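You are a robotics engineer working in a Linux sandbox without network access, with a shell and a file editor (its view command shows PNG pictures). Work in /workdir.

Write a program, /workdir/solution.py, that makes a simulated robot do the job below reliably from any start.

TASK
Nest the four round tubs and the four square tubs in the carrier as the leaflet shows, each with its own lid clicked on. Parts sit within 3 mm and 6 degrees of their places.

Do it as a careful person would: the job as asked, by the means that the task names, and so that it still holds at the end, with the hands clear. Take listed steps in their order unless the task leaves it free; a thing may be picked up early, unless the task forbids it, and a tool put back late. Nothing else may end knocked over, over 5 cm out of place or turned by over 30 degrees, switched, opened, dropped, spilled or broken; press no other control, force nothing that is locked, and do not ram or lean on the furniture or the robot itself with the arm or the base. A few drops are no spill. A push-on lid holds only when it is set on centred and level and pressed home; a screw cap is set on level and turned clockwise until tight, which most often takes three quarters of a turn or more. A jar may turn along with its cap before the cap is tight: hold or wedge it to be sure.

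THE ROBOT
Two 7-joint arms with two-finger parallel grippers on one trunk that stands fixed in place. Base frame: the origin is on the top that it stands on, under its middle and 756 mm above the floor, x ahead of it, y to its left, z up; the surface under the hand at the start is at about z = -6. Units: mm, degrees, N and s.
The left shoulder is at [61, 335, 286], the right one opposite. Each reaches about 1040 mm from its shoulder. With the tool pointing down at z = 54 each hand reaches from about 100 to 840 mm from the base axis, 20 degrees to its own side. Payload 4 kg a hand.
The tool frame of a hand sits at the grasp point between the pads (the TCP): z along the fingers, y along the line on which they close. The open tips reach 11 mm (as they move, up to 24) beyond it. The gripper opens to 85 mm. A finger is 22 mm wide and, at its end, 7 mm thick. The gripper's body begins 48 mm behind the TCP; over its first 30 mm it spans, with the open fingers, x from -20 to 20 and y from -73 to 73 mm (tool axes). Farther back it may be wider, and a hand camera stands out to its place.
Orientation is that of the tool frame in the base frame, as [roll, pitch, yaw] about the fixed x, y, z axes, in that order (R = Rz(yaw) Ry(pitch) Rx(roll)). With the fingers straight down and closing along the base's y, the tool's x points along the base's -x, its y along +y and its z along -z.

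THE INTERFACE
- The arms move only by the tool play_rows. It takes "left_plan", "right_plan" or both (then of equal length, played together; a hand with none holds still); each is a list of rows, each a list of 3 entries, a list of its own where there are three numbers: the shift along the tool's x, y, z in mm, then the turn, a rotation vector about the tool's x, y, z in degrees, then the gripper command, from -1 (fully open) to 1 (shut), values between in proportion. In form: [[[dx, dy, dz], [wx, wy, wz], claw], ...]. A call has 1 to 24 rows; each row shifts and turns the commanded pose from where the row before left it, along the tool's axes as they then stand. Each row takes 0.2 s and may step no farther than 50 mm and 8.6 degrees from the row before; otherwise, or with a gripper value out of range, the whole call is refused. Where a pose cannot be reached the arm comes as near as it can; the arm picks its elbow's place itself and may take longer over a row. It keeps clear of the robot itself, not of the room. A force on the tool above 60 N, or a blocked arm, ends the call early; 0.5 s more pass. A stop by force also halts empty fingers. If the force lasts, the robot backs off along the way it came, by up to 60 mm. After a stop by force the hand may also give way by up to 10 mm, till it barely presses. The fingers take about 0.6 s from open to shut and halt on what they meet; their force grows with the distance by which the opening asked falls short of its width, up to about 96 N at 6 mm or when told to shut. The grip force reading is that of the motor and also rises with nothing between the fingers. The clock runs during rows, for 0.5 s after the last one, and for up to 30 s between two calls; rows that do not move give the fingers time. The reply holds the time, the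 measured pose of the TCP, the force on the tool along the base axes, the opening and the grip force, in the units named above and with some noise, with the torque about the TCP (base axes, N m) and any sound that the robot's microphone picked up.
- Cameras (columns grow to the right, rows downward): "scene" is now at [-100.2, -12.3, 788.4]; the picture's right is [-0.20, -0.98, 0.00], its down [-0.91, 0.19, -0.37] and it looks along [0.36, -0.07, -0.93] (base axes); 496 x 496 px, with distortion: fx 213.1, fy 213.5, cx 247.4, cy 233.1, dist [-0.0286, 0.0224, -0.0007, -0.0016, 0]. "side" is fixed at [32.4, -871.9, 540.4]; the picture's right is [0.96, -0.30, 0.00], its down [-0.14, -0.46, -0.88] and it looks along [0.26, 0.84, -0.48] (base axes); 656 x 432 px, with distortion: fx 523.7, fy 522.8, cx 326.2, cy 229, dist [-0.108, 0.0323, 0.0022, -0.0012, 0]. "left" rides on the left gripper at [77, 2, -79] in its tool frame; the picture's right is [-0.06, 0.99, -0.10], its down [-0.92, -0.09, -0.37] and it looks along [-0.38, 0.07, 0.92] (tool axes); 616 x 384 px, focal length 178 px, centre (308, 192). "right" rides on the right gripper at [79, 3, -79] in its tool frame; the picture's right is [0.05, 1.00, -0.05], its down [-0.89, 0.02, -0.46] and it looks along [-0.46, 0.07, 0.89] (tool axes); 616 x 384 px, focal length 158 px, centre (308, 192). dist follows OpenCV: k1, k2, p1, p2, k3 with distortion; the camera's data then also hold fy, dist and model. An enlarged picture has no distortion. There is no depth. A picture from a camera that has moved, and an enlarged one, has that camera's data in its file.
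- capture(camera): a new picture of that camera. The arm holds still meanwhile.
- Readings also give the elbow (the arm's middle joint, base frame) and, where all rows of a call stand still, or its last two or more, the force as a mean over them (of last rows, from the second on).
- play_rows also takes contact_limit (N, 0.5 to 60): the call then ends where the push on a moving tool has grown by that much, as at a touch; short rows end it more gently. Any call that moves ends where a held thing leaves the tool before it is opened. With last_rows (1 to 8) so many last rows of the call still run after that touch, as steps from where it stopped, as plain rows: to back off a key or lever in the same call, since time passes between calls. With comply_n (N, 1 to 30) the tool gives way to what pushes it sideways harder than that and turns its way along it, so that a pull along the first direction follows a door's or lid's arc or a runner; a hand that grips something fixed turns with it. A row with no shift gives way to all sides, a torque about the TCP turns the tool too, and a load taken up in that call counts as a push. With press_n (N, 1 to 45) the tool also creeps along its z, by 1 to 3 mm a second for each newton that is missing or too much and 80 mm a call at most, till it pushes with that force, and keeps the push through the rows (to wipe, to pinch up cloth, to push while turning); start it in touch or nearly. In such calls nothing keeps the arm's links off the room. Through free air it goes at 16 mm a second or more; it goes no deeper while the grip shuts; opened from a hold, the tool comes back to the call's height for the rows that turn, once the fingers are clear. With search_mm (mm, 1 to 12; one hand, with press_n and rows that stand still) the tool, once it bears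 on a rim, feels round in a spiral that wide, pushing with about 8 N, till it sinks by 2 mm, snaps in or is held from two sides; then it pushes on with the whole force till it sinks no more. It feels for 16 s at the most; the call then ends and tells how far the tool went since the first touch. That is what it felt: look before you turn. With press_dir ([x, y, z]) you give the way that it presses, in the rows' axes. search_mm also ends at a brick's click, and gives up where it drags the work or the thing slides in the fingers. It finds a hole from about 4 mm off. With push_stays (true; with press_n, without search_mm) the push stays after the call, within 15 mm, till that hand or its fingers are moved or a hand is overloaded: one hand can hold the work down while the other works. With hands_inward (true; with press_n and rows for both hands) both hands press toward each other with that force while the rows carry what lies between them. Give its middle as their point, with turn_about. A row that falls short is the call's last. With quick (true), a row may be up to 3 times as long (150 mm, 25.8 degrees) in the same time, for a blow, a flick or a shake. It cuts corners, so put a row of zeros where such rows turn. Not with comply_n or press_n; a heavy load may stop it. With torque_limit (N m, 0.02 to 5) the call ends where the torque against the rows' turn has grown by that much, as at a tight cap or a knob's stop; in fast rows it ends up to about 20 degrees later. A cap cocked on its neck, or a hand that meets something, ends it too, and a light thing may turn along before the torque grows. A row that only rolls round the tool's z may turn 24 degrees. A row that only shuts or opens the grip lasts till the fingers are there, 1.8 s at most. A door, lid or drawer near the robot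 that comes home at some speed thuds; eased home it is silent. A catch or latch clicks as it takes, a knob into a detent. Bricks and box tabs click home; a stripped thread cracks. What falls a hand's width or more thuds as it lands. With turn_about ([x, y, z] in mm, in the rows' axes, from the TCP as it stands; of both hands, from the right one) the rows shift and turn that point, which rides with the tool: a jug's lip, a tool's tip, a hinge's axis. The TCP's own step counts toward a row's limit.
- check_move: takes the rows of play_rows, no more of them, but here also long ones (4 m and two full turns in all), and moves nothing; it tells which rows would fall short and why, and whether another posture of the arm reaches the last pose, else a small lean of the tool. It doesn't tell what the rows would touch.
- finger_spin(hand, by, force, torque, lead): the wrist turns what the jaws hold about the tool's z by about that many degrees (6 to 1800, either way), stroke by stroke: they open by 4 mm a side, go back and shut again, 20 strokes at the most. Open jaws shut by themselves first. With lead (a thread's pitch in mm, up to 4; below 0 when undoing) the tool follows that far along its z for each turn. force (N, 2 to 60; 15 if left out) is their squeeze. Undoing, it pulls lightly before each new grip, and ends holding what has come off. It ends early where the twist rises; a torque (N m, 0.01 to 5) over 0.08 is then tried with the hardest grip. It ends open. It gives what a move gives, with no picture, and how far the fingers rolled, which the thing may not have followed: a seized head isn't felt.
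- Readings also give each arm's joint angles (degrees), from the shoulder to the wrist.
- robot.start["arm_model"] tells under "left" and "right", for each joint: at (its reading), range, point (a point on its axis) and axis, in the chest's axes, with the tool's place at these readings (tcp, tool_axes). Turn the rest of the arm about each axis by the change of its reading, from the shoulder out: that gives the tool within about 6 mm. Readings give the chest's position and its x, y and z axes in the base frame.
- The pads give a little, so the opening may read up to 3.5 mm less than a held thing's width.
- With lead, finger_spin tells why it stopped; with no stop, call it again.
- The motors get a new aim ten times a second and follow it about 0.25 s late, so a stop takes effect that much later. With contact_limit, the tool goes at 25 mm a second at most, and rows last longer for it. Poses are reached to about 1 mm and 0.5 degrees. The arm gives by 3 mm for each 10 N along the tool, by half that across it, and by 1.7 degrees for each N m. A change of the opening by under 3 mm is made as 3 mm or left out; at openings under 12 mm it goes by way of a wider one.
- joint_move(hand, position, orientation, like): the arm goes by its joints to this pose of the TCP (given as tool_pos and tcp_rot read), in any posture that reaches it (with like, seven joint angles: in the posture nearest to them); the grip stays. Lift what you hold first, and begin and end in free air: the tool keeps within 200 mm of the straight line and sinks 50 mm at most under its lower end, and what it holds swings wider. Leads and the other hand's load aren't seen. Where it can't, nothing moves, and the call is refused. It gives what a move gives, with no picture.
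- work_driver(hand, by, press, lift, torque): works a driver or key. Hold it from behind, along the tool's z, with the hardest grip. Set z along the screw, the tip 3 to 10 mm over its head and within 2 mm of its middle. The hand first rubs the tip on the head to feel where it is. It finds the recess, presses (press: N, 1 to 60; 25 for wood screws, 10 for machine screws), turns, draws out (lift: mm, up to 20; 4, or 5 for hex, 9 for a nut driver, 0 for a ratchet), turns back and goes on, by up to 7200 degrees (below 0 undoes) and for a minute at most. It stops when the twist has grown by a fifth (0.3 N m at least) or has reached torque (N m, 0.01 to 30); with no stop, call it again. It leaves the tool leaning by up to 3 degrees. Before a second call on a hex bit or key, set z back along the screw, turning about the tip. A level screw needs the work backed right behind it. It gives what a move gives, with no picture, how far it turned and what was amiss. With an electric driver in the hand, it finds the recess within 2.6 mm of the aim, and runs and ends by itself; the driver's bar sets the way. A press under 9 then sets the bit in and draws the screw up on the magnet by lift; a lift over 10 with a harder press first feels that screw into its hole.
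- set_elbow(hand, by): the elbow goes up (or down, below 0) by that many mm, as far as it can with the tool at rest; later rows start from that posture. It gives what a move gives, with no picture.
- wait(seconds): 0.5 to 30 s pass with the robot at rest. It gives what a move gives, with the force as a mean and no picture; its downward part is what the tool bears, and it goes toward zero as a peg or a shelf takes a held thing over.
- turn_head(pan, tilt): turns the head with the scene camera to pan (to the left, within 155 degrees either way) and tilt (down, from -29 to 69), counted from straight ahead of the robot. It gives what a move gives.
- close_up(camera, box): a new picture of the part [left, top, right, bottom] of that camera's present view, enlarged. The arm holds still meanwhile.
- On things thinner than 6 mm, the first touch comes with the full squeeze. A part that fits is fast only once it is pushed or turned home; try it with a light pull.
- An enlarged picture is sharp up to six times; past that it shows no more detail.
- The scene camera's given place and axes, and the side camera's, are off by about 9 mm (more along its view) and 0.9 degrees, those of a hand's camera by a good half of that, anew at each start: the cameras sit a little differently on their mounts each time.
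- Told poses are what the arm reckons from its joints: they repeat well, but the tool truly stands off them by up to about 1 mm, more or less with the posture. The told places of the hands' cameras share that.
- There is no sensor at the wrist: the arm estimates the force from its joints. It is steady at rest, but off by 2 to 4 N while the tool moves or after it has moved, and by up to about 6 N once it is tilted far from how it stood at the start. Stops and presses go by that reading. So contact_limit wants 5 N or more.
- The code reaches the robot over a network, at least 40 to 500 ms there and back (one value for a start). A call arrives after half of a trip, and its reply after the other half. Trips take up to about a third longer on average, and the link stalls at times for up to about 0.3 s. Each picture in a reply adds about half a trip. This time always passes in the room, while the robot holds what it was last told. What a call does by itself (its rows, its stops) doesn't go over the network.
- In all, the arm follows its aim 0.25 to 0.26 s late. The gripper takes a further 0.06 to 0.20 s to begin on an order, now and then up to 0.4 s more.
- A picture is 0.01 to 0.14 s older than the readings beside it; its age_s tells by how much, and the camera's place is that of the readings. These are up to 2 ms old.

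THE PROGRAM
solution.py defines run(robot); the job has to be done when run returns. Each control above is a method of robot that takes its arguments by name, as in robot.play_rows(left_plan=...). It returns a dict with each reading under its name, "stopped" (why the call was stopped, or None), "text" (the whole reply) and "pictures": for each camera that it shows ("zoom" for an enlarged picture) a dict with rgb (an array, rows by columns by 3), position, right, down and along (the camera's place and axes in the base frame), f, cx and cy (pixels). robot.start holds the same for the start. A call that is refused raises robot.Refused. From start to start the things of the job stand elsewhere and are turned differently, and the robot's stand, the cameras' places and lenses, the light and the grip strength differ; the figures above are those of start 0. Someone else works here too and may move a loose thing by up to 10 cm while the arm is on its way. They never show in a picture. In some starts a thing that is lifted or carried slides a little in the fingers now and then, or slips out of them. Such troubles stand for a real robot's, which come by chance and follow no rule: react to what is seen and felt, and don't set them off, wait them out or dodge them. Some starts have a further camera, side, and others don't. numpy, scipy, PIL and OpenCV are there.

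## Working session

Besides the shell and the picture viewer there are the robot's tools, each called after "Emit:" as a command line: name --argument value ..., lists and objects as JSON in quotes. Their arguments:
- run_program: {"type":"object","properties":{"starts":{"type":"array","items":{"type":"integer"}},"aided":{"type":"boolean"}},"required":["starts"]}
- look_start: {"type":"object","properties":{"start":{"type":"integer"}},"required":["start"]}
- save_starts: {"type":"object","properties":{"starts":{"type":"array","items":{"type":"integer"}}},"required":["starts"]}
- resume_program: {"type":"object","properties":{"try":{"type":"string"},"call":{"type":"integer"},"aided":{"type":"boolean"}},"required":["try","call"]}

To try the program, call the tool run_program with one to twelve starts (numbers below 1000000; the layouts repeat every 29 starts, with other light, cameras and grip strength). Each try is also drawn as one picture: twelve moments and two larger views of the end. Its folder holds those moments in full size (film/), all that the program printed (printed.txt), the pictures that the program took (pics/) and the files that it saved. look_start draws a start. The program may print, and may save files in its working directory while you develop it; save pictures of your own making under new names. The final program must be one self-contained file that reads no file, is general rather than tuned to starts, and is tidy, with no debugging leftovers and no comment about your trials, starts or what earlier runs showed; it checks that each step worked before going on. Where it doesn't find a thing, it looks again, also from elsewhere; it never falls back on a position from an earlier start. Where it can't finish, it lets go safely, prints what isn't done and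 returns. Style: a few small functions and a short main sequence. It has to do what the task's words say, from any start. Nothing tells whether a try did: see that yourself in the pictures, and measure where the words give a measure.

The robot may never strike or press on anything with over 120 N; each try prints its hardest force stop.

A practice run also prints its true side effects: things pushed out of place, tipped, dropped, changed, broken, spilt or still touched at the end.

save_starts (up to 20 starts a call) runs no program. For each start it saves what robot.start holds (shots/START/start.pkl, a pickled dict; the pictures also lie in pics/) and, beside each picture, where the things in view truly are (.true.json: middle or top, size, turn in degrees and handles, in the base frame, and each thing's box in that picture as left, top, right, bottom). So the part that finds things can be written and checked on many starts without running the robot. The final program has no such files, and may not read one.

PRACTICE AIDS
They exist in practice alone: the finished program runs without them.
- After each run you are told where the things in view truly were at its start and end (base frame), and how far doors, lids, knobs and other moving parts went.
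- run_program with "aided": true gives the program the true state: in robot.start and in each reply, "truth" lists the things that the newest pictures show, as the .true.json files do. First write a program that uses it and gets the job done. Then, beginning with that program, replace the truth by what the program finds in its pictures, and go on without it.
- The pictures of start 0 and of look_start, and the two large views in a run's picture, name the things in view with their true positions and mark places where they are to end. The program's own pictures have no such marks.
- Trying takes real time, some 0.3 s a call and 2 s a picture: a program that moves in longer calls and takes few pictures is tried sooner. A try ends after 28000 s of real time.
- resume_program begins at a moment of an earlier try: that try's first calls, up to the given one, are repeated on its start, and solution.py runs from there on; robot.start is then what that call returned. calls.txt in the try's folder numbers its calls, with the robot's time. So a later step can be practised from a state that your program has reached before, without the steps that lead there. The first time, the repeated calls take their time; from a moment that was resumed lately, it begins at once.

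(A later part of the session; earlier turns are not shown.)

View /workdir/view/ends.png

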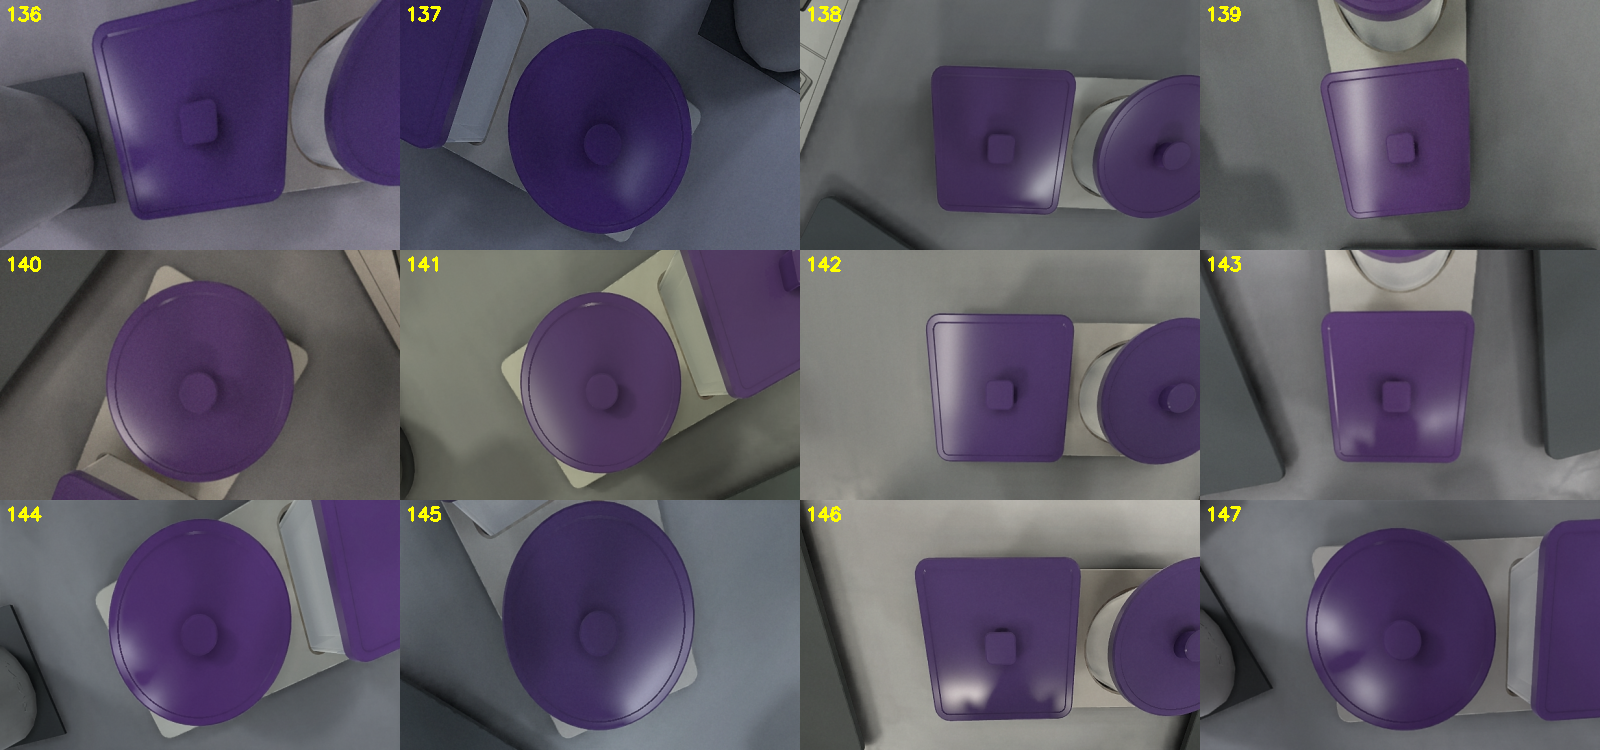

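```bash
cd /workdir; md5sum solution.py runs/032_start146/solution.py; head -c 1200 runs/032_start146/calls.txt; echo; for s in $(seq 136 147); do echo "$s snaps $(grep -ci 'snap\|click' runs/032_start$s/calls.txt) thuds $(grep -ci 'thud' runs/032_start$s/calls.txt) left $(grep -ci 'left the tool' runs/032_start$s/calls.txt) | $(cat runs/032_start$s/printed.txt | tr '\n' ';')"; done
```

```text
c7ac6cb190bb7c5d9486e4c78e047ef7  solution.py
c7ac6cb190bb7c5d9486e4c78e047ef7  runs/032_start146/solution.py
1 0.1 s capture
2 0.2 s capture
3 1.6 s play_rows
4 3.0 s play_rows
5 3.9 s play_rows
6 9.3 s play_rows
7 11.7 s play_rows
8 11.8 s capture
9 18.2 s play_rows
10 20.6 s play_rows
11 20.7 s capture
12 26.0 s play_rows
13 27.0 s play_rows
14 27.1 s close_up
15 27.9 s play_rows
16 29.1 s play_rows
17 29.1 s close_up
18 32.5 s play_rows
19 32.6 s close_up
20 34.0 s play_rows
21 34.1 s close_up
22 36.9 s play_rows
23 37.0 s close_up
24 38.4 s play_rows
25 39.2 s play_rows
26 39.3 s close_up
27 41.5 s play_rows
28 44.3 s play_rows
29 49.1 s joint_move
30 53.1 s play_rows
31 54.1 s play_rows
32 54.1 s close_up
33 55.0 s play_rows
34 56.1 s play_rows
35 56.2 s close_up
36 59.6 s play_rows
37 59.7 s close_up
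38 61.1 s play_rows
39 61.2 s close_up
40 64.6 s play_rows
41 64.7 s close_up
42 66.1 s play_rows
43 66.8 s play_rows
44 66.9 s close_up
45 69.2 s play_rows
46 74.6 s play_rows
47 75.4 s play_rows
48 76.1 s joint_move
49 79.7 s play_rows
50 81.3 s play_rows
51 85.2 s play_rows
52 88.9 s play_rows
53 90.0 s play_rows
54 91.3 s play_rows
55 93.9 s close_up
56 96.0 s play_rows
57 97.0 s play_rows
58 97.0 s close_up
59 100.2 s play_rows
60 100.3 s close_up
61 103.0 s play_rows
62 104.8 s pl
136 snaps 0 thuds 0 left 0 | 
137 snaps 0 thuds 0 left 0 | 
138 snaps 0 thuds 0 left 0 | medium square tub: it is not where it was;
139 snaps 0 thuds 0 left 0 | 
140 snaps 0 thuds 0 left 0 | medium round lid: it is not where it was;
141 snaps 0 thuds 0 left 0 | 
142 snaps 0 thuds 0 left 0 | 
143 snaps 0 thuds 0 left 0 | 
144 snaps 0 thuds 0 left 0 | tiny round lid: it is not where it was;
145 snaps 0 thuds 0 left 0 | tiny square lid: it does not go over the rim;
146 snaps 0 thuds 0 left 0 | tiny square lid: it slipped out of the fingers;tiny square lid: the fingers find no hold;
147 snaps 0 thuds 0 left 0 | 
```

Emit:
save_starts --starts '[136,137,138,139,140,141,142,143,144,145,146,147]'

```text
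shots/136: start.pkl, pics/000_scene.true.json, pics/000_right.true.json, pics/000_left.true.json, pics/000_side.true.json
shots/137: start.pkl, pics/000_scene.true.json, pics/000_right.true.json, pics/000_left.true.json, pics/000_side.true.json
shots/138: start.pkl, pics/000_scene.true.json, pics/000_right.true.json, pics/000_left.true.json, pics/000_side.true.json
shots/139: start.pkl, pics/000_scene.true.json, pics/000_right.true.json, pics/000_left.true.json, pics/000_side.true.json
shots/140: start.pkl, pics/000_scene.true.json, pics/000_right.true.json, pics/000_left.true.json, pics/000_side.true.json
shots/141: start.pkl, pics/000_scene.true.json, pics/000_right.true.json, pics/000_left.true.json, pics/000_side.true.json
shots/142: start.pkl, pics/000_scene.true.json, pics/000_right.true.json, pics/000_left.true.json, pics/000_side.true.json
shots/143: start.pkl, pics/000_scene.true.json, pics/000_right.true.json, pics/000_left.true.json, pics/000_side.true.json
shots/144: start.pkl, pics/000_scene.true.json, pics/000_right.true.json, pics/000_left.true.json, pics/000_side.true.json
shots/145: start.pkl, pics/000_scene.true.json, pics/000_right.true.json, pics/000_left.true.json, pics/000_side.true.json
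shots/146: start.pkl, pics/000_scene.true.json, pics/000_right.true.json, pics/000_left.true.json, pics/000_side.true.json
shots/147: start.pkl, pics/000_scene.true.json, pics/000_right.true.json, pics/000_left.true.json, pics/000_side.true.json
```

View /workdir/runs/032_start146/film.png

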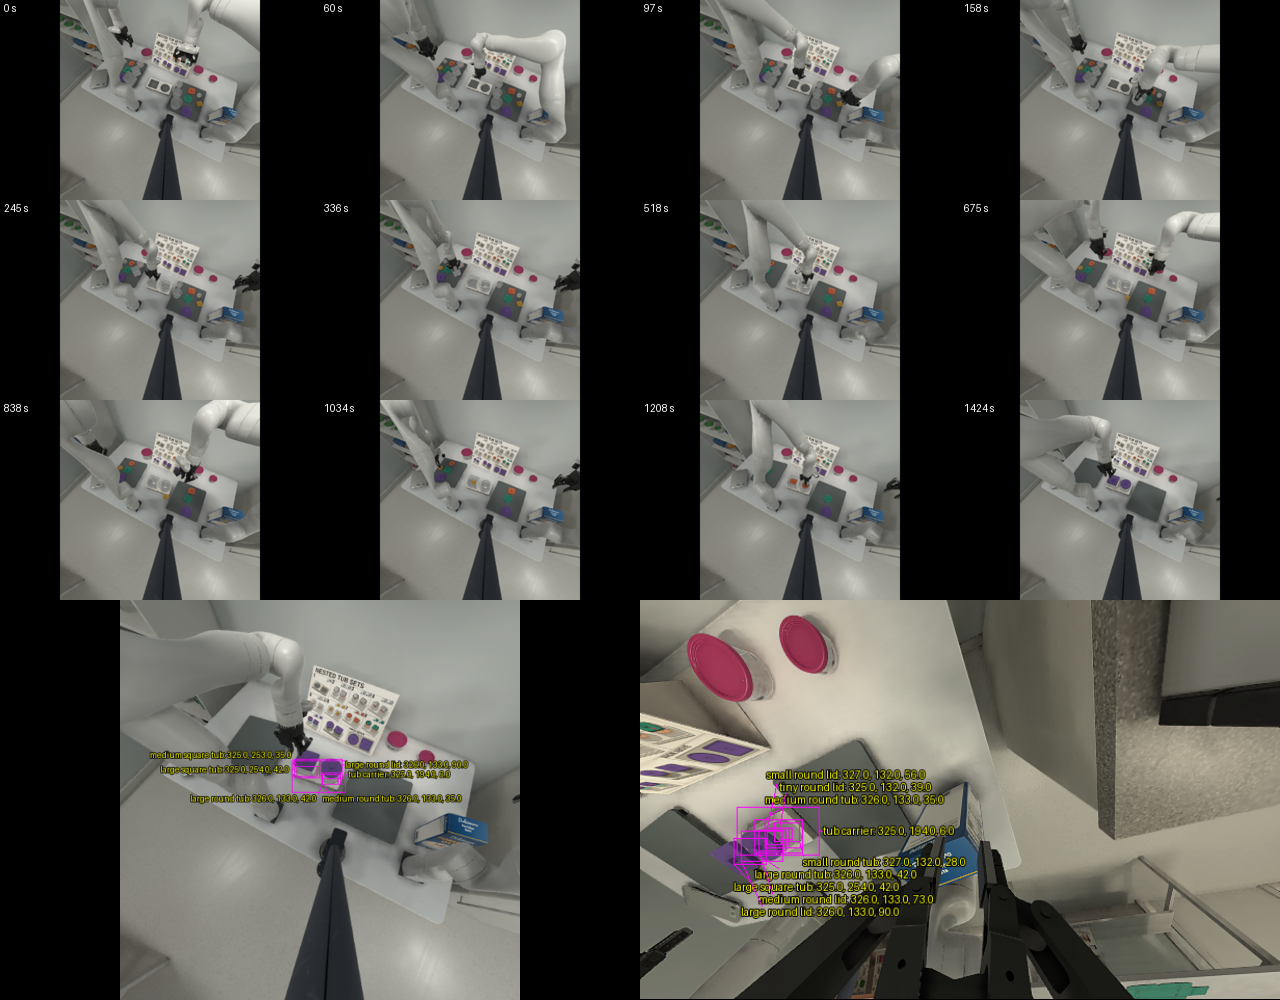

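```bash
cd /workdir && python3 - <<'E'
import json,glob
d=json.load(open('shots/146/pics/000_scene.true.json'))
it=d if isinstance(d,list) else d.get('things',d)
print(json.dumps(it)[:1500])
E
```

```text
[{"name": "tub carrier", "centre": [325.0, 194.0, 6.0], "size": [237.0, 118.0, 25.0], "yaw": 90.0, "tilt": 0, "foot_top_z": [-7.0, 18.0], "box": [213, 192, 279, 238]}, {"name": "tiny round tub", "centre": [362.0, -187.0, 28.0], "size": [42.0, 42.0, 27.0], "yaw": -143.0, "tilt": 0, "foot_top_z": [14.0, 41.0], "box": [338, 231, 352, 243]}, {"name": "small round tub", "centre": [395.0, 17.0, 38.0], "size": [58.0, 58.0, 47.0], "yaw": -126.0, "tilt": 0, "foot_top_z": [14.0, 62.0], "box": [288, 201, 305, 218]}, {"name": "medium round tub", "centre": [291.0, 8.0, 48.0], "size": [75.0, 75.0, 67.0], "yaw": -68.0, "tilt": 0, "foot_top_z": [14.0, 82.0], "box": [280, 219, 303, 243]}, {"name": "large round tub", "centre": [193.0, -10.0, 58.0], "size": [91.0, 91.0, 88.0], "yaw": -52.0, "tilt": 0, "foot_top_z": [14.0, 102.0], "box": [273, 240, 303, 273]}, {"name": "tiny square tub", "centre": [467.0, 665.0, 28.0], "size": [42.0, 42.0, 27.0], "yaw": 154.0, "tilt": 0, "foot_top_z": [14.0, 41.0]}, {"name": "small square tub", "centre": [483.0, 477.0, 38.0], "size": [58.0, 58.0, 47.0], "yaw": -123.0, "tilt": 0, "foot_top_z": [14.0, 62.0], "box": [190, 149, 209, 169]}, {"name": "medium square tub", "centre": [376.0, 469.0, 48.0], "size": [75.0, 75.0, 67.0], "yaw": -131.0, "tilt": 0, "foot_top_z": [14.0, 82.0], "box": [175, 162, 201, 190]}, {"name": "large square tub", "centre": [269.0, 473.0, 58.0], "size": [91.0, 91.0, 88.0], "yaw": -4.0, "tilt": 0, "foot_top_z": [14.0, 102.0], "box": [155, 176
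```

```bash
cd /workdir && python3 - <<'E'
import json,glob,numpy as np
rows="""136 256 333 -180 316 333 315 333 315 334 314 333 197 334 197 333 197 332 197 333 24 31 38 44 41 58 75 92 -89 91 1 91
137 214 -195 -8 155 -186 154 -186 155 -187 155 -186 272 -204 271 -204 270 -203 271 -203 27 34 41 47 44 61 77 94 171 81 81 171
138 338 202 32 291 172 291 172 292 173 291 173 383 231 383 232 383 231 383 230 24 30 37 43 40 55 71 86 -147 122 -58 -58
139 260 27 -85 256 83 256 83 256 83 256 83 265 -28 264 -29 266 -29 265 -30 21 27 34 40 37 53 69 85 -173 -173 96 95
140 331 71 -159 386 92 386 92 386 91 388 92 276 50 277 50 277 49 276 49 21 28 35 42 38 55 72 89 112 -158 111 -158
141 263 -60 2 209 -63 209 -63 209 -62 209 -63 315 -59 316 -59 316 -59 316 -58 17 24 30 36 33 48 64 79 -178 -88 -88 91
142 358 -86 178 413 -88 413 -89 412 -89 412 -89 303 -85 303 -85 303 -85 303 -85 20 26 33 39 36 52 67 83 88 88 178 178
143 292 66 156 342 43 343 43 344 43 343 43 241 90 242 89 242 88 242 88 21 27 33 40 37 52 68 83 -114 -113 156 66
144 302 337 11 247 327 247 326 247 326 246 327 357 347 358 346 358 346 357 347 23 29 36 43 39 55 71 88 -169 -78 -79 11
145 335 -75 -31 285 -44 286 -44 286 -44 286 -44 385 -105 385 -105 385 -106 385 -105 21 27 34 41 38 54 71 87 148 -30 149 -31
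146 325 194 90 325 132 327 132 326 133 326 133 324 252 324 254 325 253 325 254 21 28 35 42 39 56 73 90 90 90 -180 0
147 286 257 -19 229 276 230 276 230 277 231 277 342 238 342 238 342 239 342 239 23 30 37 44 41 57 74 91 71 72 -109 161"""
for l in rows.split('\n'):
    v=np.array(l.split(),float); s=int(v[0]); c=v[1:3]; yaw=v[3]
    size=None
    for f in glob.glob(f'shots/{s}/pics/*.true.json'):
        d=json.load(open(f)); d=d if isinstance(d,list) else d['things']
        for t in d:
            if t['name']=='tub carrier': size=t['size']
    sc=size[0]/228
    d=np.array([np.cos(np.radians(yaw)),np.sin(np.radians(yaw))])
    e=np.hypot(*(v[4:20].reshape(8,2)-c-np.outer([-1]*4+[1]*4,d)*58*sc).T)
    h=np.array([26,45.5,65,84.5]); proud=(v[24:28]-v[20:24])-(h/2-6.7+21.7/2)*sc
    print(s,'scale %.3f'%sc,'max off %.1f'%e.max(),'lid height vs seated',np.round(proud,1),'max turn',abs((v[28:32]-yaw+45)%90-45).max())
E
md5sum solution.py; rm -f final_032.py.bak
```

```text
136 scale 1.022 max off 1.3 lid height vs seated [-0.5 -0.5 -0.5  0.6] max turn 1.0
137 scale 1.013 max off 2.2 lid height vs seated [-0.4 -0.3 -1.1 -0. ] max turn 1.0
138 scale 0.939 max off 1.6 lid height vs seated [-0.1 -0.2 -0.4 -0.6] max turn 1.0
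139 scale 0.965 max off 1.3 lid height vs seated [-0.5  0.  -0.4  0.2] max turn 2.0
140 scale 1.026 max off 1.7 lid height vs seated [-0.6 -0.6 -0.6 -0.6] max turn 1.0
141 scale 0.930 max off 2.1 lid height vs seated [ 0.1 -1.  -0.1 -0.1] max turn 1.0
142 scale 0.947 max off 1.4 lid height vs seated [-0.2  0.5 -0.7  0. ] max turn 0.0
143 scale 0.943 max off 2.2 lid height vs seated [-0.2 -0.4  0.4 -0.8] max turn 1.0
144 scale 0.978 max off 1.9 lid height vs seated [-0.8 -0.3 -0.8 -0.4] max turn 1.0
145 scale 1.000 max off 1.3 lid height vs seated [-0.1  0.1  0.4 -0.4] max turn 1.0
146 scale 1.039 max off 2.6 lid height vs seated [ 0.2  0.  -0.1 -0.2] max turn 0.0
147 scale 1.018 max off 1.2 lid height vs seated [ 0.5 -0.4 -0.3 -0.2] max turn 1.0
c7ac6cb190bb7c5d9486e4c78e047ef7  solution.py
```

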